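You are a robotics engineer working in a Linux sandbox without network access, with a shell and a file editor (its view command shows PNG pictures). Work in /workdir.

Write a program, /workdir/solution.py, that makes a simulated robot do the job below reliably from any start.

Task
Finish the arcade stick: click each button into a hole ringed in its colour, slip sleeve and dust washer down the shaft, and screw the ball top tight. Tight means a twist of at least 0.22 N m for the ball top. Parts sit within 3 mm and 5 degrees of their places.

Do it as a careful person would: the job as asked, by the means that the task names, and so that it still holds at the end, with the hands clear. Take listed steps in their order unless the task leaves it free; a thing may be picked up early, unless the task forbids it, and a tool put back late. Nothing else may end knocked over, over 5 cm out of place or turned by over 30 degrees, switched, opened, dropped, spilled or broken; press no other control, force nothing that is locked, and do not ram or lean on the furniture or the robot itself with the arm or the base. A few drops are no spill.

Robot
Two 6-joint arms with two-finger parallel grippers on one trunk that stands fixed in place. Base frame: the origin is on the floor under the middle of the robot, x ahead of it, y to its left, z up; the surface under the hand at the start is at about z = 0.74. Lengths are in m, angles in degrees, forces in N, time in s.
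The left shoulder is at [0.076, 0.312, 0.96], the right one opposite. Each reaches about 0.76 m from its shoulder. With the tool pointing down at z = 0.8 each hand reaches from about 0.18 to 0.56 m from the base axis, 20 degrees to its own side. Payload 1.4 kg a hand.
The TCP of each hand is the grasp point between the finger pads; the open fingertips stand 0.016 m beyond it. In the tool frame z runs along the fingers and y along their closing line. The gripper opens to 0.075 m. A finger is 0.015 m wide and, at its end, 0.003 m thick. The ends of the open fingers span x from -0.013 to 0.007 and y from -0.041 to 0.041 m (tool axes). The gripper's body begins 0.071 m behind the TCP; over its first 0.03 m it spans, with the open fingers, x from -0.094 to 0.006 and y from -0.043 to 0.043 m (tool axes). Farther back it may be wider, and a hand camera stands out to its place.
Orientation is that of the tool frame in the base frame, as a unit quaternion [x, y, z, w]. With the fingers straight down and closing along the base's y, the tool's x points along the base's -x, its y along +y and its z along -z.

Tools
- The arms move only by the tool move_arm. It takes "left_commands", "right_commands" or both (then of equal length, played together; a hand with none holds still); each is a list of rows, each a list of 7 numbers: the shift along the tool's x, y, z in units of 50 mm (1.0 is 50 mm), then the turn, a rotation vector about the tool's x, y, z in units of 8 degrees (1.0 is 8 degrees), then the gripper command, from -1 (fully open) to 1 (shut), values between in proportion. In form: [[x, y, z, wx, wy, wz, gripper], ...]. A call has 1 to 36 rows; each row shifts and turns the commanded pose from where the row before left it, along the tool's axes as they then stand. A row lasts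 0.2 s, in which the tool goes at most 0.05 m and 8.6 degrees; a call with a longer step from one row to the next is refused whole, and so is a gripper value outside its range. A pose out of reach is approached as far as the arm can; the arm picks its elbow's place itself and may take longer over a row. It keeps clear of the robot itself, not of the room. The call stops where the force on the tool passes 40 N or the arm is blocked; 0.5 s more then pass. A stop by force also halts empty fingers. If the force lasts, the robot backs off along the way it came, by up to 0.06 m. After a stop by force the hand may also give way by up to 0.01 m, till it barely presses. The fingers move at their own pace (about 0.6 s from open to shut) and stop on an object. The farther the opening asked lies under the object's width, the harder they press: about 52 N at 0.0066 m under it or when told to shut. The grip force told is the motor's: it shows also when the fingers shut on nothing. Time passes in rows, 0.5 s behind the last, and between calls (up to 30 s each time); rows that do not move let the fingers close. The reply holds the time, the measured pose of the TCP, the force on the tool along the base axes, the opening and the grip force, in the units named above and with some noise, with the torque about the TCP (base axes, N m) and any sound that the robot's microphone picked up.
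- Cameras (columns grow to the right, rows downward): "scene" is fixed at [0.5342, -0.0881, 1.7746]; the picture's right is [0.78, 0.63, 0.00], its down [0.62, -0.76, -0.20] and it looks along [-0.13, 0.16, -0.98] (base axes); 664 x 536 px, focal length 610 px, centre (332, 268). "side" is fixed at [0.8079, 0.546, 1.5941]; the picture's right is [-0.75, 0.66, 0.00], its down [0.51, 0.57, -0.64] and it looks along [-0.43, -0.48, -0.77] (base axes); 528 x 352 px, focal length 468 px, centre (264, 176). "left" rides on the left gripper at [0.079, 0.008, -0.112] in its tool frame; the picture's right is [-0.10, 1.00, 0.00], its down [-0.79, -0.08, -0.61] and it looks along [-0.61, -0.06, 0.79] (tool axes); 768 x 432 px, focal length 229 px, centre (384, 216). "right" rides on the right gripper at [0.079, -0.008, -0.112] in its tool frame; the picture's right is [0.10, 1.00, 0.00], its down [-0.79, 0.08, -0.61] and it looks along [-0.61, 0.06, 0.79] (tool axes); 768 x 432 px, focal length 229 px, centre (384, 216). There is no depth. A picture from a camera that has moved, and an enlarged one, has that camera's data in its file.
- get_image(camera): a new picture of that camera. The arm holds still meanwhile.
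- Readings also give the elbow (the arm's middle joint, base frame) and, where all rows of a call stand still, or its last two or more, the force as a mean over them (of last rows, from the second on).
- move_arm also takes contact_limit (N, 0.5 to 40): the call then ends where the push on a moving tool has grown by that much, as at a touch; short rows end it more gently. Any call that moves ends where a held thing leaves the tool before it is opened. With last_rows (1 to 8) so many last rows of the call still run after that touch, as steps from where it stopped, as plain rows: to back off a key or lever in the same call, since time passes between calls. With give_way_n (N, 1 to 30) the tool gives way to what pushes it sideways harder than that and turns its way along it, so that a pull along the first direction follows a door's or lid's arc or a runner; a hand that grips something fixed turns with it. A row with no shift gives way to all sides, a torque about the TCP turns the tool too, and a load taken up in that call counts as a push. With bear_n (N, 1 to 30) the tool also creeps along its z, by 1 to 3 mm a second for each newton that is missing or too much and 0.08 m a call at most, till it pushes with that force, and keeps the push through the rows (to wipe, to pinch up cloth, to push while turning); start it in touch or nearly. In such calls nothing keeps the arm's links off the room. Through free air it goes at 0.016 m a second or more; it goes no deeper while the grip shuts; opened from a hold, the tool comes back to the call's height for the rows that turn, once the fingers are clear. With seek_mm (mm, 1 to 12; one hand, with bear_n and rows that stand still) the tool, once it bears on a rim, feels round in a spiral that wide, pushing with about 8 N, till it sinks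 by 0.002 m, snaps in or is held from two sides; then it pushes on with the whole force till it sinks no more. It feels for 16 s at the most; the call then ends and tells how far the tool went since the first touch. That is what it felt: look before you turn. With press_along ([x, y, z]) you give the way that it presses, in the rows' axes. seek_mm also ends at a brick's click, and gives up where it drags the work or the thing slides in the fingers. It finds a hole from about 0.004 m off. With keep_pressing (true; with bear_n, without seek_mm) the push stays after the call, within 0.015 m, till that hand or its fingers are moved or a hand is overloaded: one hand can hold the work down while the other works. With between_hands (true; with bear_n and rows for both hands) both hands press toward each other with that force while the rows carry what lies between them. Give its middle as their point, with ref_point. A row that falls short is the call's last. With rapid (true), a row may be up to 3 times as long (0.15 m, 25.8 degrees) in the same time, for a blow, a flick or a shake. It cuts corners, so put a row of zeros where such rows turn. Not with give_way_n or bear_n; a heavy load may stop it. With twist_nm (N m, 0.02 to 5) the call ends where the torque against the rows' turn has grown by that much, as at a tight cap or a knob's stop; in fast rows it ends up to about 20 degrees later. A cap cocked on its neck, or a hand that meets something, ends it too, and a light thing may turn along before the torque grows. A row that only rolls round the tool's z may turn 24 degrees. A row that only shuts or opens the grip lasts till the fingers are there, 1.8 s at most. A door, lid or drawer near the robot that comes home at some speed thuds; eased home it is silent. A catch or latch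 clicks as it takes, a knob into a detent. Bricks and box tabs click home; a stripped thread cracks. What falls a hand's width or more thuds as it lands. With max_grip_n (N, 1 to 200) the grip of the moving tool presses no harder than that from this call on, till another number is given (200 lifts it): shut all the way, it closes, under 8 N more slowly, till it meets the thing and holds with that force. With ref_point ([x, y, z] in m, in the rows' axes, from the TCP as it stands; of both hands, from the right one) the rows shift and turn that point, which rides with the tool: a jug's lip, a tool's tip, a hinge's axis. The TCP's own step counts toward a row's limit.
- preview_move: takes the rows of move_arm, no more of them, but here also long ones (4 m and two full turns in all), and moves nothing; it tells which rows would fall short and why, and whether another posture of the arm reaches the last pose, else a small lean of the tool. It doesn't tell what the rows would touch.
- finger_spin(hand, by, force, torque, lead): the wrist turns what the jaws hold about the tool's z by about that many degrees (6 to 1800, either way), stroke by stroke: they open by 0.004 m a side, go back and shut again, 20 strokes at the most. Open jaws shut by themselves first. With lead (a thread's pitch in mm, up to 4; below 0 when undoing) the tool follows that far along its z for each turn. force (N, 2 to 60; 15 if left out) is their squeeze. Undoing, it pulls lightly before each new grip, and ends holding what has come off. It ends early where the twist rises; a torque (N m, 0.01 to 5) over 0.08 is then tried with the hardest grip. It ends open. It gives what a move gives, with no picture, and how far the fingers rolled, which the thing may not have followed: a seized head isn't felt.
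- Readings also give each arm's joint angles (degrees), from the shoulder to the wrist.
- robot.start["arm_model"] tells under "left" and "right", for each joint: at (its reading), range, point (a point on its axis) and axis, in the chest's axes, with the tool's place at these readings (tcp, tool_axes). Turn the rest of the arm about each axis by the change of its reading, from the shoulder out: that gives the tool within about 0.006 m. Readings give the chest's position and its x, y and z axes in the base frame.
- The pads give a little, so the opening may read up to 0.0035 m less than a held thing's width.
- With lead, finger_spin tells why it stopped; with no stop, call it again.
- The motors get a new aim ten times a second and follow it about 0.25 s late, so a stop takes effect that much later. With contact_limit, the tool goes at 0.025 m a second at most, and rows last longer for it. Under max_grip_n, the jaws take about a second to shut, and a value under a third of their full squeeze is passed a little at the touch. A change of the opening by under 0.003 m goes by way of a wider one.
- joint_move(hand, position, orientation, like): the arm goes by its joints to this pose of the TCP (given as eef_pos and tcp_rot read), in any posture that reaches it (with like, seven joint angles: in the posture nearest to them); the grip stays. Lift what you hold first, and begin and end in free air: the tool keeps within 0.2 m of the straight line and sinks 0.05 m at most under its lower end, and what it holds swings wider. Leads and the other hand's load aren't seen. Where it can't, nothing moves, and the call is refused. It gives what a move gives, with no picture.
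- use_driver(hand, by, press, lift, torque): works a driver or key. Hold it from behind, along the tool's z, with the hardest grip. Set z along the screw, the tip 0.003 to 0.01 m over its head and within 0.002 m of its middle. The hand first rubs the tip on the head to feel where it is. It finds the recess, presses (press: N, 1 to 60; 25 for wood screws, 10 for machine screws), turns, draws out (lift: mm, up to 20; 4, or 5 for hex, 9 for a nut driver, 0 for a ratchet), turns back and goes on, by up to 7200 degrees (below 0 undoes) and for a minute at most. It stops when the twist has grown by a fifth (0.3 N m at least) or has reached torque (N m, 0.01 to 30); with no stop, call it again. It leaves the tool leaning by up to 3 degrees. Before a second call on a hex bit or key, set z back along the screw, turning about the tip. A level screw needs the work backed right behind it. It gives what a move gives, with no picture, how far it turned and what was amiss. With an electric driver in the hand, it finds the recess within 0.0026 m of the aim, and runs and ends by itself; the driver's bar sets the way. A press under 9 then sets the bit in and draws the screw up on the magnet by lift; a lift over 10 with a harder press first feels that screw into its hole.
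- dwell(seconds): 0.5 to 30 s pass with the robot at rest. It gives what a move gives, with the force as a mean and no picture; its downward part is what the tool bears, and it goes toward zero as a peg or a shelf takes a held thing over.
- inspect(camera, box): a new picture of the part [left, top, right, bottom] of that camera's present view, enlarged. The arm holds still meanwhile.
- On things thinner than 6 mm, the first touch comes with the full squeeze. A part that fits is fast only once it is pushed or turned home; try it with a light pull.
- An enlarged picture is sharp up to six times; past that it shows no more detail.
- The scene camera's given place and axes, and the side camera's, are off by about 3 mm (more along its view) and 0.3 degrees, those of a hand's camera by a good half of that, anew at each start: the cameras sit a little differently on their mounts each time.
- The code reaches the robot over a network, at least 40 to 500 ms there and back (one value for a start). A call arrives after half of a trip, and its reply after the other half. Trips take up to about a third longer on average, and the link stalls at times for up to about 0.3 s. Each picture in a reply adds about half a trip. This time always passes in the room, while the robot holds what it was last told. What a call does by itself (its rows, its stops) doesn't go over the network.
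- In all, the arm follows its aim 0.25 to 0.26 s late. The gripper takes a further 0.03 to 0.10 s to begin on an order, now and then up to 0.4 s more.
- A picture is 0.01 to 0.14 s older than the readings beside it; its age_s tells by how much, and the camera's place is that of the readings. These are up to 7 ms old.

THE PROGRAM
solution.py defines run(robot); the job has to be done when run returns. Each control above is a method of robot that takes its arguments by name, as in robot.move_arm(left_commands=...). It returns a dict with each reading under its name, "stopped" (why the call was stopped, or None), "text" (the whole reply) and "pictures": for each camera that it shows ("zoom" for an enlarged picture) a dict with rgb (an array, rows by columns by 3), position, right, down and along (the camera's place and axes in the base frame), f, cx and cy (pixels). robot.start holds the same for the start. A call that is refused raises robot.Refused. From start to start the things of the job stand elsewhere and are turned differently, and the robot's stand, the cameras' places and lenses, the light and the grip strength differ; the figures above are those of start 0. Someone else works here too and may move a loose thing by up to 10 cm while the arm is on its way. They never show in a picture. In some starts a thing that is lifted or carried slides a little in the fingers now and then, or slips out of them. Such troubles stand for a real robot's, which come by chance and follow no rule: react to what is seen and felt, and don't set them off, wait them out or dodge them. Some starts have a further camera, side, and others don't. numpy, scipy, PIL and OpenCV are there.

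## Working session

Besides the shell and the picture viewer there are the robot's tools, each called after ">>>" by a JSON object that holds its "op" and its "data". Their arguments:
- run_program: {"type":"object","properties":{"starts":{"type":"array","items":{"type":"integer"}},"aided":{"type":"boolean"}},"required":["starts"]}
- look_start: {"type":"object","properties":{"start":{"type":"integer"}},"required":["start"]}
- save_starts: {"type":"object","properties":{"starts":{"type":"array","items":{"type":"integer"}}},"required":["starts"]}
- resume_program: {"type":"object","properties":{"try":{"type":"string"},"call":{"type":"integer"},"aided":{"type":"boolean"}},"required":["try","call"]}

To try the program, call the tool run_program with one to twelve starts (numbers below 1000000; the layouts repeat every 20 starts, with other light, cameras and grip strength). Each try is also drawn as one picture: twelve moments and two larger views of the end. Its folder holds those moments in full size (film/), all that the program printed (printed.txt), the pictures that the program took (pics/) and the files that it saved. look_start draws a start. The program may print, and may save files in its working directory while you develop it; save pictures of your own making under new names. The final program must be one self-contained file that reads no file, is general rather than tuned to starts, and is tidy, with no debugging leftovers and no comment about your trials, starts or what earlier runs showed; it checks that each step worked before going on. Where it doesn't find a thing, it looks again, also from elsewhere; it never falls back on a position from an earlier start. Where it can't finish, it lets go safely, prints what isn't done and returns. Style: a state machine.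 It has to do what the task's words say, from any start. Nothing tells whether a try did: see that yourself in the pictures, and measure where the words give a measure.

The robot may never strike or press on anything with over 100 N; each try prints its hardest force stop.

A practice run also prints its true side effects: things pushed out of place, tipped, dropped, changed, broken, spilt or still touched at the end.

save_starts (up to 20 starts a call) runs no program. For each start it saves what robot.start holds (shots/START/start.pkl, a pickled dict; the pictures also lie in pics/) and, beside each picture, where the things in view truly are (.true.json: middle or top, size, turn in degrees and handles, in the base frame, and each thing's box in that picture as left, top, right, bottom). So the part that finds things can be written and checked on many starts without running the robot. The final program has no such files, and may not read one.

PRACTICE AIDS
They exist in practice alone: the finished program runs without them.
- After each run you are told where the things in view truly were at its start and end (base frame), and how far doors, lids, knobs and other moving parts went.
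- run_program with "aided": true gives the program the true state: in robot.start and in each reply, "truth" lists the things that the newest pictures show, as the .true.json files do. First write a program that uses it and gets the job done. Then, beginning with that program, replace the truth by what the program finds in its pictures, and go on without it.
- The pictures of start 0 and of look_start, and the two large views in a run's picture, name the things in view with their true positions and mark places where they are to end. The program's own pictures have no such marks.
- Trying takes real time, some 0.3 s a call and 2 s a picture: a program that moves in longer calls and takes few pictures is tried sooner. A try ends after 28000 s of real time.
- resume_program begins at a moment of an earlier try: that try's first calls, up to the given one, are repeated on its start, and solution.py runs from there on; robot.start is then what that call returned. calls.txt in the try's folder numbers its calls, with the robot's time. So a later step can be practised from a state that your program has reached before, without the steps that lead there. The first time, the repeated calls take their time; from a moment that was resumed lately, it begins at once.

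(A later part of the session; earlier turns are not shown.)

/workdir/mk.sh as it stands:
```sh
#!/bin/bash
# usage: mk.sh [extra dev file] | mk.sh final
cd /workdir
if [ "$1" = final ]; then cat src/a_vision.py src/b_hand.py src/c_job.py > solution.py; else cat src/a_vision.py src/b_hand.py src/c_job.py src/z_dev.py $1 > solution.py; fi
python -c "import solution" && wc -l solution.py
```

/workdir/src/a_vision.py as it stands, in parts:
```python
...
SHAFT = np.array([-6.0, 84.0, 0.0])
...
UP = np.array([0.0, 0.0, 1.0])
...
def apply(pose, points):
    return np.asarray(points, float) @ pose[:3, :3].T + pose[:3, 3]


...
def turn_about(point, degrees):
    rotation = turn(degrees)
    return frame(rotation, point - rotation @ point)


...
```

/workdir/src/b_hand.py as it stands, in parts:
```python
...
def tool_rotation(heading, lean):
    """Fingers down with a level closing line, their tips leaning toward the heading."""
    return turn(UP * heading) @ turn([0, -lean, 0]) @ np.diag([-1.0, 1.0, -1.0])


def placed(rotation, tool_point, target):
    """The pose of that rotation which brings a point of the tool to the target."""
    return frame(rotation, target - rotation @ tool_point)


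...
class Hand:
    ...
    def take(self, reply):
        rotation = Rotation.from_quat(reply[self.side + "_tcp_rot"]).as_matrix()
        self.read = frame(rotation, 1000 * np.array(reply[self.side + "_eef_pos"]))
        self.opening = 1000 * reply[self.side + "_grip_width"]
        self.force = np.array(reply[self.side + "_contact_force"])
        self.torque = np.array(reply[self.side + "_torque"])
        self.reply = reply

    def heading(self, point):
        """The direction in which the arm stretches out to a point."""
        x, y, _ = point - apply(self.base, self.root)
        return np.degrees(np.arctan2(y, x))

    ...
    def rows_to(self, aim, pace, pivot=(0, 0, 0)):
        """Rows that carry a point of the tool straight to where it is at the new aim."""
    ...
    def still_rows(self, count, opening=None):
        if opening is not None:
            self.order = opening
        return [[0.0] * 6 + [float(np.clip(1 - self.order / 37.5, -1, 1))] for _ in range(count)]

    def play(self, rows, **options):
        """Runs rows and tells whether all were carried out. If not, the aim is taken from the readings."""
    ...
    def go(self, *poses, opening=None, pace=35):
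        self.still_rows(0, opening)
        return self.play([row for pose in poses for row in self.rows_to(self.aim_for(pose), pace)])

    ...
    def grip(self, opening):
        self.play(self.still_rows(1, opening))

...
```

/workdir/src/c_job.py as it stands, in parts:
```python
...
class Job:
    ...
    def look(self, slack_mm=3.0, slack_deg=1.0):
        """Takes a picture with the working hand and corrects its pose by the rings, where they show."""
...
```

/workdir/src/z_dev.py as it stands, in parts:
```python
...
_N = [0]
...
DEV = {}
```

```bash
cd /workdir && grep -v '^$' runs/010_start3/printed.txt | grep -v 'fit ball' | cut -c1-200
```

```text
  #151 118s l at(-4.1 84.6 53.3) lag(1.7 0.1 1.8) 0.7 F(-1.0 0.8 1.4) Tz 0.10 w 34.1 elb 92  
  #152 119s l at(-5.7 85.6 51.4) lag(0.1 1.1 -0.1) 0.8 F(0.2 0.1 0.2) Tz 0.04 w 45.0 elb 93  
    #153 pnp 347 0.81 jump(-1.5 0.9 0.7) 0.6
   BALL foot (-0.1 0.0 30.6)
  #155 125s l at(-6.5 82.9 51.6) lag(-0.2 -0.6 -1.5) 0.4 F(1.6 -0.3 -0.2) Tz -0.01 w 45.0 elb 92  
    #156 pnp 238 0.71 jump(2.5 -0.0 -0.3) 1.0
   BALL foot (0.9 2.3 29.9)
  #158 127s l at(-6.4 83.3 50.9) lag(-2.6 -0.2 -1.9) 0.6 F(-0.8 0.5 -1.0) Tz 0.07 w 34.1 elb 92  
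  #159 133s l at(-3.4 86.8 50.1) lag(2.4 2.3 -0.3) 0.7 F(-2.3 3.2 0.0) Tz 0.08 w 34.1 elb 92  
  #160 134s l at(-3.0 86.5 50.3) lag(2.8 2.0 -0.1) 0.8 F(-0.5 -0.9 -0.3) Tz 0.00 w 45.4 elb 92  
    #161 pnp 342 0.81 jump(-2.0 0.6 0.5) 1.1
   BALL foot (-0.1 0.0 30.1)
  #163 140s l at(-6.8 81.8 51.5) lag(-0.6 -1.7 -1.1) 0.5 F(3.2 -1.7 0.3) Tz -0.07 w 45.4 elb 92  
    #164 pnp 251 0.72 jump(0.7 -1.9 -1.0) 1.1
   BALL foot (0.1 1.3 28.7)
  #166 142s l at(-7.9 81.1 50.5) lag(-2.3 -0.4 -1.1) 0.7 F(1.5 0.2 0.5) Tz -0.05 w 34.3 elb 92  
  #167 148s l at(-3.6 86.6 49.5) lag(2.1 2.1 0.3) 0.6 F(-2.7 1.8 0.4) Tz 0.05 w 34.3 elb 92  
  #168 149s l at(-3.2 87.0 49.6) lag(2.5 2.4 0.4) 0.7 F(-0.1 -0.2 -1.2) Tz 0.03 w 45.5 elb 92  
    #169 pnp 346 0.84 jump(-1.2 1.5 1.0) 1.1
   BALL foot (-0.1 0.0 29.7)
  #171 156s l at(-5.4 83.9 51.0) lag(0.8 0.5 -1.2) 0.4 F(-1.2 1.0 -1.6) Tz 0.00 w 45.5 elb 92  
    #172 pnp 235 0.72 jump(1.6 -1.5 -0.7) 1.1
   BALL foot (0.2 1.2 28.6)
  #174 158s l at(-6.5 83.3 50.5) lag(-1.8 1.3 -1.0) 0.8 F(0.8 -2.0 -0.1) Tz -0.02 w 34.6 elb 92  
  #175 164s l at(-3.6 85.6 49.3) lag(2.1 1.0 0.1) 0.7 F(-5.0 2.2 0.7) Tz 0.05 w 34.6 elb 92  
  #176 165s l at(-3.9 84.7 49.4) lag(1.8 0.2 0.2) 0.5 F(0.6 -0.1 0.4) Tz 0.02 w 45.1 elb 92  
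    #177 pnp 353 0.83 jump(-1.7 1.0 0.9) 0.9
   BALL foot (-0.1 -0.0 29.1)
  #179 171s l at(-5.9 81.7 51.5) lag(0.3 -1.7 -0.2) 0.5 F(1.9 -1.8 -0.3) Tz -0.05 w 45.1 elb 92  
    #180 pnp 245 0.73 jump(1.4 -1.1 -1.1) 1.0
   BALL foot (0.2 1.4 28.0)
  #182 173s l at(-7.0 82.6 49.3) lag(-2.1 0.2 -1.2) 0.7 F(-1.0 -0.7 -0.2) Tz -0.01 w 34.4 elb 92  
  #183 179s l at(-3.8 85.1 49.1) lag(1.9 0.6 0.6) 0.7 F(4.4 -1.2 0.9) Tz 0.10 w 34.4 elb 92  
  #184 180s l at(-4.2 85.4 48.8) lag(1.5 0.9 0.3) 0.6 F(-0.7 1.3 0.4) Tz 0.01 w 45.4 elb 92  
    #185 pnp 342 0.82 jump(-1.1 1.6 0.9) 1.0
   BALL foot (-0.1 -0.0 28.5)
  #187 186s l at(-5.9 80.7 50.2) lag(0.3 -2.7 -0.9) 0.5 F(1.0 -0.2 -1.2) Tz -0.05 w 45.4 elb 92  
    #188 pnp 249 0.73 jump(1.3 -1.4 -0.7) 1.0
   BALL foot (0.3 1.3 27.6)
  #190 189s l at(-7.3 81.5 48.5) lag(-2.4 -0.6 -2.0) 0.6 F(0.5 -0.3 0.5) Tz 0.02 w 34.4 elb 92  
  #191 194s l at(-3.1 86.5 48.3) lag(2.7 2.0 0.1) 0.8 F(1.6 -0.6 0.7) Tz 0.04 w 34.4 elb 92  
  #192 195s l at(-3.2 86.8 48.8) lag(2.6 2.3 0.6) 0.6 F(-0.5 0.6 -0.6) Tz 0.01 w 45.4 elb 92  
    #193 pnp 335 0.82 jump(-1.5 1.3 0.9) 1.0
   BALL foot (-0.2 -0.0 28.1)
  #195 202s l at(-6.2 82.0 50.6) lag(-0.0 -1.4 0.0) 0.6 F(2.7 -1.1 -1.0) Tz -0.03 w 45.4 elb 92  
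    #196 pnp 240 0.71 jump(1.3 -1.2 -0.9) 1.0
   BALL foot (0.3 1.5 27.0)
  #198 204s l at(-7.4 81.8 47.9) lag(-2.5 -0.5 -1.8) 0.8 F(-2.8 0.8 0.6) Tz 0.00 w 34.3 elb 92  
  #199 210s l at(-3.1 86.4 47.6) lag(2.6 1.9 0.1) 0.8 F(1.0 -0.9 0.7) Tz 0.08 w 34.3 elb 92  
  #200 211s l at(-3.8 86.6 47.1) lag(1.9 2.1 -0.4) 0.7 F(0.2 0.4 0.0) Tz 0.01 w 45.3 elb 92  
    #201 pnp 336 0.82 jump(-1.3 1.3 0.9) 1.0
   BALL foot (-0.2 0.0 27.6)
  #203 217s l at(-6.7 82.0 50.4) lag(-0.4 -1.5 0.2) 0.6 F(0.3 -0.1 -0.4) Tz -0.02 w 45.3 elb 92  
    #204 pnp 245 0.72 jump(1.6 -1.3 -0.8) 1.1
   BALL foot (0.3 1.3 26.6)
  #206 219s l at(-7.2 81.5 49.0) lag(-2.5 -0.6 -0.4) 0.6 F(-1.7 1.1 0.0) Tz -0.03 w 34.3 elb 92  
  #207 225s l at(-2.8 87.5 48.3) lag(2.9 3.0 1.2) 0.8 F(-3.2 0.9 -0.2) Tz 0.06 w 34.2 elb 92  
  #208 226s l at(-3.9 86.6 48.3) lag(1.9 2.0 1.2) 0.5 F(-1.1 0.7 0.1) Tz 0.04 w 45.2 elb 92  
    #209 pnp 340 0.84 jump(-1.6 1.1 0.6) 1.0
   BALL foot (-0.2 0.1 27.2)
  #211 232s l at(-7.4 81.3 48.7) lag(-1.2 -2.1 -1.0) 0.5 F(-1.8 0.2 -0.8) Tz -0.02 w 45.2 elb 92  
    #212 pnp 242 0.71 jump(1.8 -0.9 -0.4) 1.0
   BALL foot (0.4 1.5 26.1)
  #214 235s l at(-7.3 80.4 47.9) lag(-2.9 -2.2 -1.4) 0.7 F(1.1 -0.8 0.0) Tz -0.02 w 34.2 elb 92  
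  #215 241s l at(-3.2 87.4 46.8) lag(2.5 2.9 0.2) 0.7 F(-3.0 1.0 -0.5) Tz 0.07 w 34.1 elb 92  
  #216 242s l at(-3.3 87.6 47.1) lag(2.4 3.1 0.5) 0.7 F(-0.4 0.0 0.8) Tz -0.01 w 45.1 elb 92  
    #217 pnp 334 0.83 jump(-1.7 1.4 0.8) 1.1
   BALL foot (-0.2 0.1 26.7)
  #219 248s l at(-6.1 81.2 50.1) lag(0.1 -2.3 0.8) 0.5 F(-3.7 2.1 -0.8) Tz -0.06 w 45.1 elb 92  
    #220 pnp 246 0.72 jump(1.5 -1.9 -0.6) 1.1
   BALL foot (0.5 1.2 25.8)
  #222 250s l at(-7.2 80.8 48.8) lag(-2.5 -0.8 0.2) 0.8 F(-1.5 0.5 1.2) Tz -0.01 w 33.7 elb 92  
  #223 256s l at(-3.2 86.7 48.3) lag(2.6 2.2 2.0) 0.6 F(-1.8 1.4 -0.2) Tz 0.05 w 33.6 elb 92  
  #224 257s l at(-3.1 86.6 48.2) lag(2.7 2.1 1.9) 0.6 F(0.1 0.6 0.6) Tz 0.03 w 44.8 elb 92  
    #225 pnp 338 0.84 jump(-1.5 1.9 0.7) 1.1
   BALL foot (-0.2 0.0 26.2)
  #227 263s l at(-6.2 81.2 48.3) lag(0.1 -2.2 -0.4) 0.3 F(-0.8 -1.3 -0.8) Tz -0.05 w 44.8 elb 92  
    #228 pnp 251 0.73 jump(1.2 -2.0 -0.9) 1.1
   BALL foot (0.4 1.1 25.2)
  #230 265s l at(-7.1 81.3 46.9) lag(-2.1 -0.2 -0.9) 0.8 F(-0.5 0.0 0.3) Tz 0.00 w 33.5 elb 92  
  #231 272s l at(-3.7 86.1 46.2) lag(2.1 1.6 0.5) 0.6 F(-0.3 0.9 -0.3) Tz 0.00 w 33.2 elb 92  
  #232 273s l at(-3.8 86.2 46.3) lag(2.0 1.7 0.6) 0.6 F(-1.5 0.9 -0.1) Tz 0.02 w 45.3 elb 92  
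    #233 pnp 342 0.85 jump(-1.3 1.8 0.7) 1.0
   BALL foot (-0.2 0.0 25.7)
  #235 279s l at(-6.3 82.0 47.4) lag(-0.0 -1.5 -0.8) 0.5 F(-3.6 1.4 -0.7) Tz -0.02 w 45.3 elb 92  
    #236 pnp 242 0.71 jump(1.4 -1.6 -0.7) 1.1
   BALL foot (0.5 1.4 24.6)
  #238 282s l at(-7.3 81.1 46.8) lag(-2.4 -0.8 -0.7) 0.8 F(-1.8 0.8 0.4) Tz -0.01 w 33.3 elb 92  
  #239 288s l at(-2.8 86.5 46.4) lag(2.9 2.0 1.3) 0.6 F(2.6 -1.5 1.1) Tz 0.05 w 33.3 elb 92  
  #240 289s l at(-3.3 86.3 46.1) lag(2.4 1.8 1.0) 0.5 F(-0.2 -0.5 0.1) Tz 0.04 w 45.3 elb 92  
    #241 pnp 335 0.83 jump(-1.6 1.4 0.8) 1.1
   BALL foot (-0.2 0.0 25.2)
  #243 295s l at(-4.5 80.6 47.8) lag(1.7 -2.9 0.1) 0.6 F(2.8 -1.8 -0.4) Tz -0.04 w 45.3 elb 92  
    #244 pnp 241 0.71 jump(0.9 -1.6 -1.1) 1.1
   BALL foot (0.1 1.2 24.0)
  #246 297s l at(-7.3 82.0 45.5) lag(-1.9 0.2 -1.1) 0.8 F(-0.4 -0.4 0.7) Tz 0.04 w 33.3 elb 92  
  #247 302s l at(-6.5 87.1 45.1) lag(-0.8 2.6 0.6) 52.8 F(-0.9 -0.7 0.0) Tz -0.04 w 33.3 elb 92 stopped in row 19 (left hand): the torque grew by the amount asked; the commanded pose is now the measur
  #248 303s l at(-6.6 86.9 45.1) lag(-0.1 -0.2 0.0) 0.1 F(-0.2 1.0 -0.8) Tz -0.01 w 45.0 elb 92  
    #249 pnp 336 0.69 jump(-1.2 0.2 1.4) 1.0
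   BALL foot (-0.1 -0.1 25.1)
END calls 250 wall 238
```

```bash
cd /workdir && cat > src/x2.py <<'E'
DEV['resume']=('008_start3',150)
def _hook(job):
    h=job.hand; r=job.robot; _N[0]=250
    for g in job.hands: g.pose=g.base@g.read@g.fix
    h.take(r.start); h.aim=h.read.copy(); h.order=45; job.held=None
    pad=np.array([1.0,0,9.0])
    job.look()
    def at(swing,dz=0): return placed(tool_rotation(h.heading(SHAFT)+swing,10),pad,SHAFT+UP*(25+15.5+dz))
    def yaw(m): return np.degrees(np.arctan2(-m[1,0],-m[0,0]))
    h.go(at(20,-2)); job.look(); h.go(at(20,-2))
    for rep in range(2):
        h.play(h.still_rows(1,0),max_grip_n=200)
        job.look()
        for i in range(16):
            rows=h.rows_to(turn_about(apply(h.aim,pad),-UP*1.5)@h.aim,10,pad)+h.still_rows(3)
            h.play(rows)
            print('   aim %.1f read %.1f'%(yaw(h.aim),yaw(h.read)), h.reply.get('left_mean torque'), h.torque)
            if i%3==2: job.look(); print('   true %.1f'%yaw(h.pose))
            if h.torque[2]>(0.5,0.95)[rep]: break
        job.look(); print('   true %.1f'%yaw(h.pose))
        h.grip(45)
        job.look(); print('   true %.1f'%yaw(h.pose))
    print(h.reply['text'])
    return lambda: None
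DEV['hook']=_hook
E
./mk.sh src/x2.py
```

```text
1206 solution.py
```

>>> {"op": "resume_program", "data": {"try": "010_start3", "call": 250}}

```text
start 3: the program ran to its end; ended at 363 s after 55 calls; force stops 0; side effects: none; picture: runs/011_start3/film.png
truly, at the start (base frame, m): arcade stick case middle [0.433, 0.048, 0.79], turned -88.0 degrees; shaft sleeve middle [0.504, 0.256, 0.761], turned 92.0 degrees; dust washer middle [0.49, 0.304, 0.76], turned 92.0 degrees; red arcade button middle [0.437, -0.142, 0.762], turned 92.0 degrees; green arcade button middle [0.36, 0.236, 0.762], turned 92.0 degrees; yellow arcade button middle [0.376, -0.208, 0.762], turned 92.0 degrees; blue arcade button middle [0.422, 0.302, 0.762], turned 92.0 degrees; blue arcade button middle [0.373, -0.144, 0.762], turned 92.0 degrees; red arcade button middle [0.358, 0.3, 0.762], turned 92.0 degrees; green arcade button middle [0.424, 0.238, 0.762], turned 92.0 degrees; yellow arcade button middle [0.44, -0.206, 0.762], turned 92.0 degrees; white arcade button middle [0.499, -0.14, 0.762], turned 92.0 degrees; white arcade button middle [0.502, -0.203, 0.762], turned 92.0 degrees; ball top middle [0.475, 0.225, 0.764], turned 92.0 degrees; red t-shirt middle [0.627, 0.503, 0.809], its own corners (two of the hem, then the upper outer ends) [[0.785, 0.544, 0.798], [0.783, 0.453, 0.8], [0.68, 0.402, 0.809], [0.684, 0.602, 0.808]], the middle of its top edge [0.807, 0.499, 0.785], 28% lying open
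truly, at the end (base frame, m): arcade stick case middle [0.433, 0.049, 0.79], turned -88.0 degrees; shaft sleeve middle [0.425, 0.133, 0.811], turned 62.0 degrees; dust washer middle [0.425, 0.133, 0.799], turned 66.0 degrees; red arcade button middle [0.437, -0.141, 0.762], turned 92.0 degrees; green arcade button middle [0.361, 0.236, 0.762], turned 92.0 degrees; yellow arcade button middle [0.376, -0.207, 0.762], turned 92.0 degrees; blue arcade button middle [0.423, 0.303, 0.762], turned 92.0 degrees; blue arcade button middle [0.373, -0.143, 0.762], turned 92.0 degrees; red arcade button middle [0.359, 0.3, 0.762], turned 92.0 degrees; green arcade button middle [0.425, 0.239, 0.762], turned 92.0 degrees; yellow arcade button middle [0.439, -0.205, 0.762], turned 92.0 degrees; white arcade button middle [0.499, -0.139, 0.762], turned 92.0 degrees; white arcade button middle [0.501, -0.203, 0.762], turned 92.0 degrees; ball top middle [0.425, 0.134, 0.84], turned -38.0 degrees; kit board middle [0.433, 0.049, 0.751], turned -88.0 degrees; red t-shirt middle [0.627, 0.503, 0.809], its own corners (two of the hem, then the upper outer ends) [[0.785, 0.544, 0.798], [0.783, 0.453, 0.8], [0.68, 0.402, 0.809], [0.684, 0.602, 0.808]], the middle of its top edge [0.807, 0.499, 0.785], 28% lying open
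```

```bash
cd /workdir && grep -v '^$' runs/011_start3/printed.txt | cut -c1-200
```

```text
  #250 304s l at(-6.0 87.7 44.8) lag(2.4 3.8 -9.0) 37.0 F(0.1 0.0 0.1) Tz -0.02 w 44.9 elb 92  ['4.39 times; it has an f, cx and cy of its own']
    #251 pnp 336 0.69 jump(-1.9 -0.4 1.0) 0.6
  #252 307s l at(-7.2 82.0 45.5) lag(-0.7 -2.1 -2.0) 0.7 F(-3.8 2.0 -0.6) Tz -0.05 w 45.5 elb 92  
    #253 pnp 667 0.88 jump(0.5 -2.2 -0.8) 0.8
  #254 308s l at(-5.9 81.7 46.1) lag(0.7 -2.3 -1.4) 0.6 F(1.1 -0.6 -0.1) Tz -0.01 w 45.3 elb 92  
  #255 310s l at(-6.4 83.8 46.0) lag(0.1 -0.2 -1.5) 0.3 F(-1.0 0.5 0.3) Tz -0.04 w 33.8 elb 93  
    #256 pnp 671 0.88 jump(0.5 0.8 0.0) 0.1
  #257 311s l at(-5.9 84.6 46.0) lag(0.2 -0.2 -1.5) 1.2 F(-1.2 -0.1 -0.1) Tz 0.09 w 33.8 elb 93  
   aim -5.6 read -4.4 None [0.05 0.   0.09]
  #258 313s l at(-6.1 84.4 46.0) lag(0.0 -0.5 -1.5) 1.9 F(-0.3 -0.3 -0.7) Tz 0.22 w 33.8 elb 93  
   aim -7.1 read -5.2 None [0.06 0.02 0.22]
  #259 314s l at(-5.9 84.7 45.9) lag(0.2 -0.2 -1.6) 2.3 F(-0.3 -0.7 -0.7) Tz 0.25 w 33.8 elb 93  
   aim -8.6 read -6.3 None [ 0.07 -0.02  0.25]
    #260 pnp 667 0.88 jump(0.0 -0.1 0.0) 0.2
   true -7.1
  #261 316s l at(-5.9 84.4 46.1) lag(0.1 -0.4 -1.5) 2.2 F(-0.5 -0.6 0.3) Tz 0.22 w 33.8 elb 93  
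   aim -10.1 read -7.9 None [ 0.06 -0.01  0.22]
  #262 317s l at(-6.0 84.1 46.1) lag(0.0 -0.7 -1.5) 2.6 F(0.3 -1.7 0.4) Tz 0.26 w 33.8 elb 93  
   aim -11.6 read -9.0 None [ 0.11 -0.02  0.26]
  #263 319s l at(-6.0 84.1 46.1) lag(-0.0 -0.7 -1.5) 2.6 F(-0.3 -1.1 -0.7) Tz 0.27 w 33.8 elb 93  
   aim -13.1 read -10.5 None [ 0.1  -0.03  0.27]
    #264 pnp 665 0.88 jump(0.1 0.8 -0.2) 0.1
   true -11.1
  #265 321s l at(-5.9 84.9 45.9) lag(-0.0 -0.8 -1.5) 2.7 F(0.4 -1.2 0.6) Tz 0.27 w 33.8 elb 93  
   aim -14.6 read -11.9 None [0.16 0.   0.27]
  #266 322s l at(-5.9 84.9 45.9) lag(-0.0 -0.8 -1.5) 2.9 F(0.3 -1.2 -0.4) Tz 0.32 w 33.8 elb 93  
   aim -16.1 read -13.2 None [0.15 0.   0.32]
  #267 324s l at(-5.9 84.9 45.8) lag(-0.0 -0.8 -1.6) 2.9 F(-0.3 -1.1 -0.3) Tz 0.34 w 33.8 elb 93  
   aim -17.6 read -14.7 None [ 0.21 -0.06  0.34]
    #268 pnp 641 0.87 jump(-0.2 -0.1 0.3) 0.1
   true -15.3
  #269 325s l at(-6.1 84.2 46.0) lag(-0.1 -1.4 -1.7) 2.9 F(-0.6 0.7 0.2) Tz 0.30 w 33.8 elb 93  
   aim -19.1 read -16.2 None [ 0.16 -0.02  0.3 ]
  #270 327s l at(-5.9 84.3 46.0) lag(0.1 -1.3 -1.7) 3.2 F(-0.1 -1.2 0.2) Tz 0.35 w 33.8 elb 93  
   aim -20.6 read -17.4 None [ 0.14 -0.07  0.35]
  #271 328s l at(-5.9 84.4 46.0) lag(0.1 -1.3 -1.7) 3.3 F(-0.1 -1.0 0.1) Tz 0.40 w 33.8 elb 93  
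   aim -22.1 read -18.8 None [ 0.25 -0.07  0.4 ]
    #272 pnp 614 0.86 jump(-0.2 0.2 -0.2) 0.1
   true -19.3
  #273 330s l at(-6.0 84.8 45.8) lag(0.2 -1.1 -1.7) 3.3 F(-0.7 -1.8 -0.5) Tz 0.39 w 33.8 elb 93  
   aim -23.6 read -20.3 None [ 0.22 -0.04  0.39]
  #274 331s l at(-6.1 84.4 45.9) lag(0.1 -1.5 -1.6) 3.4 F(-0.7 -1.0 0.2) Tz 0.38 w 33.8 elb 93  
   aim -25.1 read -21.7 None [ 0.25 -0.07  0.38]
  #275 333s l at(-6.1 84.4 45.9) lag(0.1 -1.5 -1.6) 3.6 F(-1.3 -2.7 0.5) Tz 0.51 w 33.8 elb 93  
   aim -26.6 read -23.0 None [ 0.26 -0.04  0.51]
    #276 pnp 553 0.84 jump(0.2 0.1 0.2) 0.1
   true -23.4
    #277 pnp 554 0.84 jump(-0.0 0.0 0.0) 0.0
   true -23.5
  #278 334s l at(-5.7 85.3 46.1) lag(0.3 -0.7 -1.6) 0.5 F(0.2 -0.1 0.5) Tz 0.04 w 44.6 elb 93  
    #279 pnp 486 0.84 jump(-0.2 -0.5 -0.1) 0.2
   true -26.7
  #280 336s l at(-6.4 84.0 46.2) lag(-0.2 -1.5 -1.4) 0.3 F(3.1 0.0 -0.1) Tz 0.02 w 33.9 elb 93  
    #281 pnp 512 0.83 jump(-0.0 0.3 -0.0) 0.1
  #282 338s l at(-6.0 85.1 46.0) lag(0.1 -0.7 -1.6) 1.7 F(-0.8 -0.8 -0.5) Tz 0.11 w 33.9 elb 93  
   aim -28.1 read -26.4 None [ 0.06 -0.03  0.11]
  #283 339s l at(-6.2 84.8 46.0) lag(-0.0 -1.0 -1.6) 2.8 F(0.1 -1.0 0.1) Tz 0.37 w 33.8 elb 93  
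   aim -29.6 read -26.8 None [ 0.19 -0.03  0.37]
  #284 341s l at(-6.2 84.8 46.0) lag(-0.0 -1.1 -1.6) 3.7 F(-0.5 -2.0 0.1) Tz 0.42 w 33.9 elb 93  
   aim -31.1 read -27.4 None [ 0.19 -0.09  0.42]
    #285 pnp 502 0.84 jump(-0.1 0.0 -0.1) 0.2
   true -27.8
  #286 342s l at(-6.3 84.6 46.0) lag(-0.1 -1.3 -1.5) 3.7 F(-1.1 -1.8 0.1) Tz 0.45 w 33.9 elb 93  
   aim -32.6 read -28.9 None [ 0.2  -0.07  0.45]
  #287 344s l at(-6.2 84.8 45.9) lag(0.0 -1.1 -1.6) 3.9 F(-1.0 -1.7 0.6) Tz 0.50 w 33.9 elb 93  
   aim -34.1 read -30.3 None [ 0.21 -0.11  0.5 ]
  #288 345s l at(-6.2 84.8 45.9) lag(0.0 -1.1 -1.6) 4.1 F(-1.2 -0.6 -0.4) Tz 0.51 w 33.8 elb 93  
   aim -35.6 read -31.6 None [ 0.22 -0.2   0.51]
    #289 pnp 468 0.83 jump(0.5 -0.0 0.1) 0.1
   true -31.9
  #290 347s l at(-5.5 85.0 46.1) lag(0.2 -0.9 -1.6) 4.2 F(-1.8 -0.8 0.3) Tz 0.51 w 33.8 elb 93  
   aim -37.1 read -32.9 None [ 0.22 -0.17  0.51]
  #291 349s l at(-5.5 84.8 46.1) lag(0.2 -1.2 -1.6) 4.2 F(-0.8 -2.0 0.6) Tz 0.51 w 33.8 elb 93  
   aim -38.6 read -34.4 None [ 0.16 -0.14  0.51]
  #292 350s l at(-5.5 84.8 46.0) lag(0.2 -1.2 -1.7) 4.5 F(-1.2 -2.0 0.0) Tz 0.57 w 33.8 elb 93  
   aim -40.1 read -35.6 None [ 0.22 -0.2   0.57]
    #293 pnp 438 0.83 jump(-0.6 0.1 -0.0) 0.0
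   true -35.8
  #294 352s l at(-6.0 85.1 46.1) lag(0.3 -1.0 -1.6) 4.6 F(-0.9 -2.5 0.0) Tz 0.56 w 33.8 elb 92  
   aim -41.6 read -37.0 None [ 0.29 -0.18  0.56]
  #295 353s l at(-5.8 85.3 46.1) lag(0.4 -0.8 -1.6) 4.7 F(-2.2 -1.5 0.1) Tz 0.64 w 33.8 elb 92  
   aim -43.1 read -38.4 None [ 0.29 -0.24  0.64]
  #296 355s l at(-5.8 85.2 46.0) lag(0.4 -0.9 -1.7) 4.5 F(-1.2 -1.4 0.3) Tz 0.63 w 33.8 elb 92  
   aim -44.6 read -40.2 None [ 0.28 -0.19  0.63]
    #297 pnp 405 0.82 jump(-0.3 -0.3 0.1) 0.1
   true -40.3
  #298 356s l at(-5.9 84.7 46.1) lag(0.6 -1.1 -1.7) 4.8 F(-3.1 -1.1 -0.8) Tz 0.64 w 33.8 elb 92  
   aim -46.1 read -41.3 None [ 0.26 -0.18  0.64]
  #299 358s l at(-5.8 84.5 46.1) lag(0.7 -1.4 -1.7) 4.7 F(-2.0 -0.5 -0.4) Tz 0.61 w 33.8 elb 92  
   aim -47.6 read -42.9 None [ 0.19 -0.16  0.61]
  #300 359s l at(-5.5 84.2 46.2) lag(0.9 -1.7 -1.6) 4.6 F(-0.6 -1.4 -0.5) Tz 0.55 w 33.8 elb 92  
   aim -49.1 read -44.5 None [ 0.19 -0.13  0.55]
    #301 pnp 372 0.80 jump(-0.0 0.1 -0.1) 0.1
   true -44.6
  #302 361s l at(-5.8 84.2 46.0) lag(0.7 -1.8 -1.7) 4.9 F(-1.5 -1.9 0.0) Tz 0.61 w 33.5 elb 92  
   aim -50.6 read -45.7 None [ 0.23 -0.15  0.61]
    #303 pnp 359 0.76 jump(0.1 0.3 0.1) 0.1
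   true -45.7
  #304 362s l at(-4.6 86.4 45.9) lag(1.9 0.2 -1.9) 1.2 F(-1.3 0.5 -1.2) Tz 0.05 w 44.8 elb 92  
    #305 pnp 353 0.71 jump(-0.2 0.0 0.1) 0.2
   true -49.8
time: 362.3
left_eef_pos: [0.4259, 0.1301, 0.8459]
left_tcp_rot: [0.417, 0.903, -0.044, 0.091]
left_contact_force: [-1.3, 0.5, -1.2]
left_mean force: [-0.74, -0.08, -0.57]
left_torque: [0.05, -0.06, 0.05]
left_grip_width: 0.0448
left_finger_force: 0.1
left_joint angles: [25.4, 32.9, 0.0, 92.0, 44.6, 85.1, -23.8]
left_elbow: [0.207, 0.2333, 1.1827]
right_eef_pos: [0.2792, -0.4453, 0.9873]
right_tcp_rot: [0.262, 0.953, 0.028, 0.148]
right_contact_force: [-0.3, 0.6, -0.2]
right_mean force: [-0.3, 0.5, -0.08]
right_torque: [0.01, 0.01, 0.06]
right_grip_width: 0.0749
right_finger_force: 0.1
right_joint angles: [-38.5, -6.1, 0.0, 108.3, 63.2, 80.4, -6.5]
right_elbow: [0.0525, -0.2916, 1.2219]
left joints allow a turn about the tool's z of: [90.0, -150.0]
chest position: [-0.0, 0.0001, 0.96]
chest axes: [[1.0, 0.0, 0.0], [0.0, 1.0, 0.0], [0.0, 0.0, 1.0]]
END calls 305 wall 114
```

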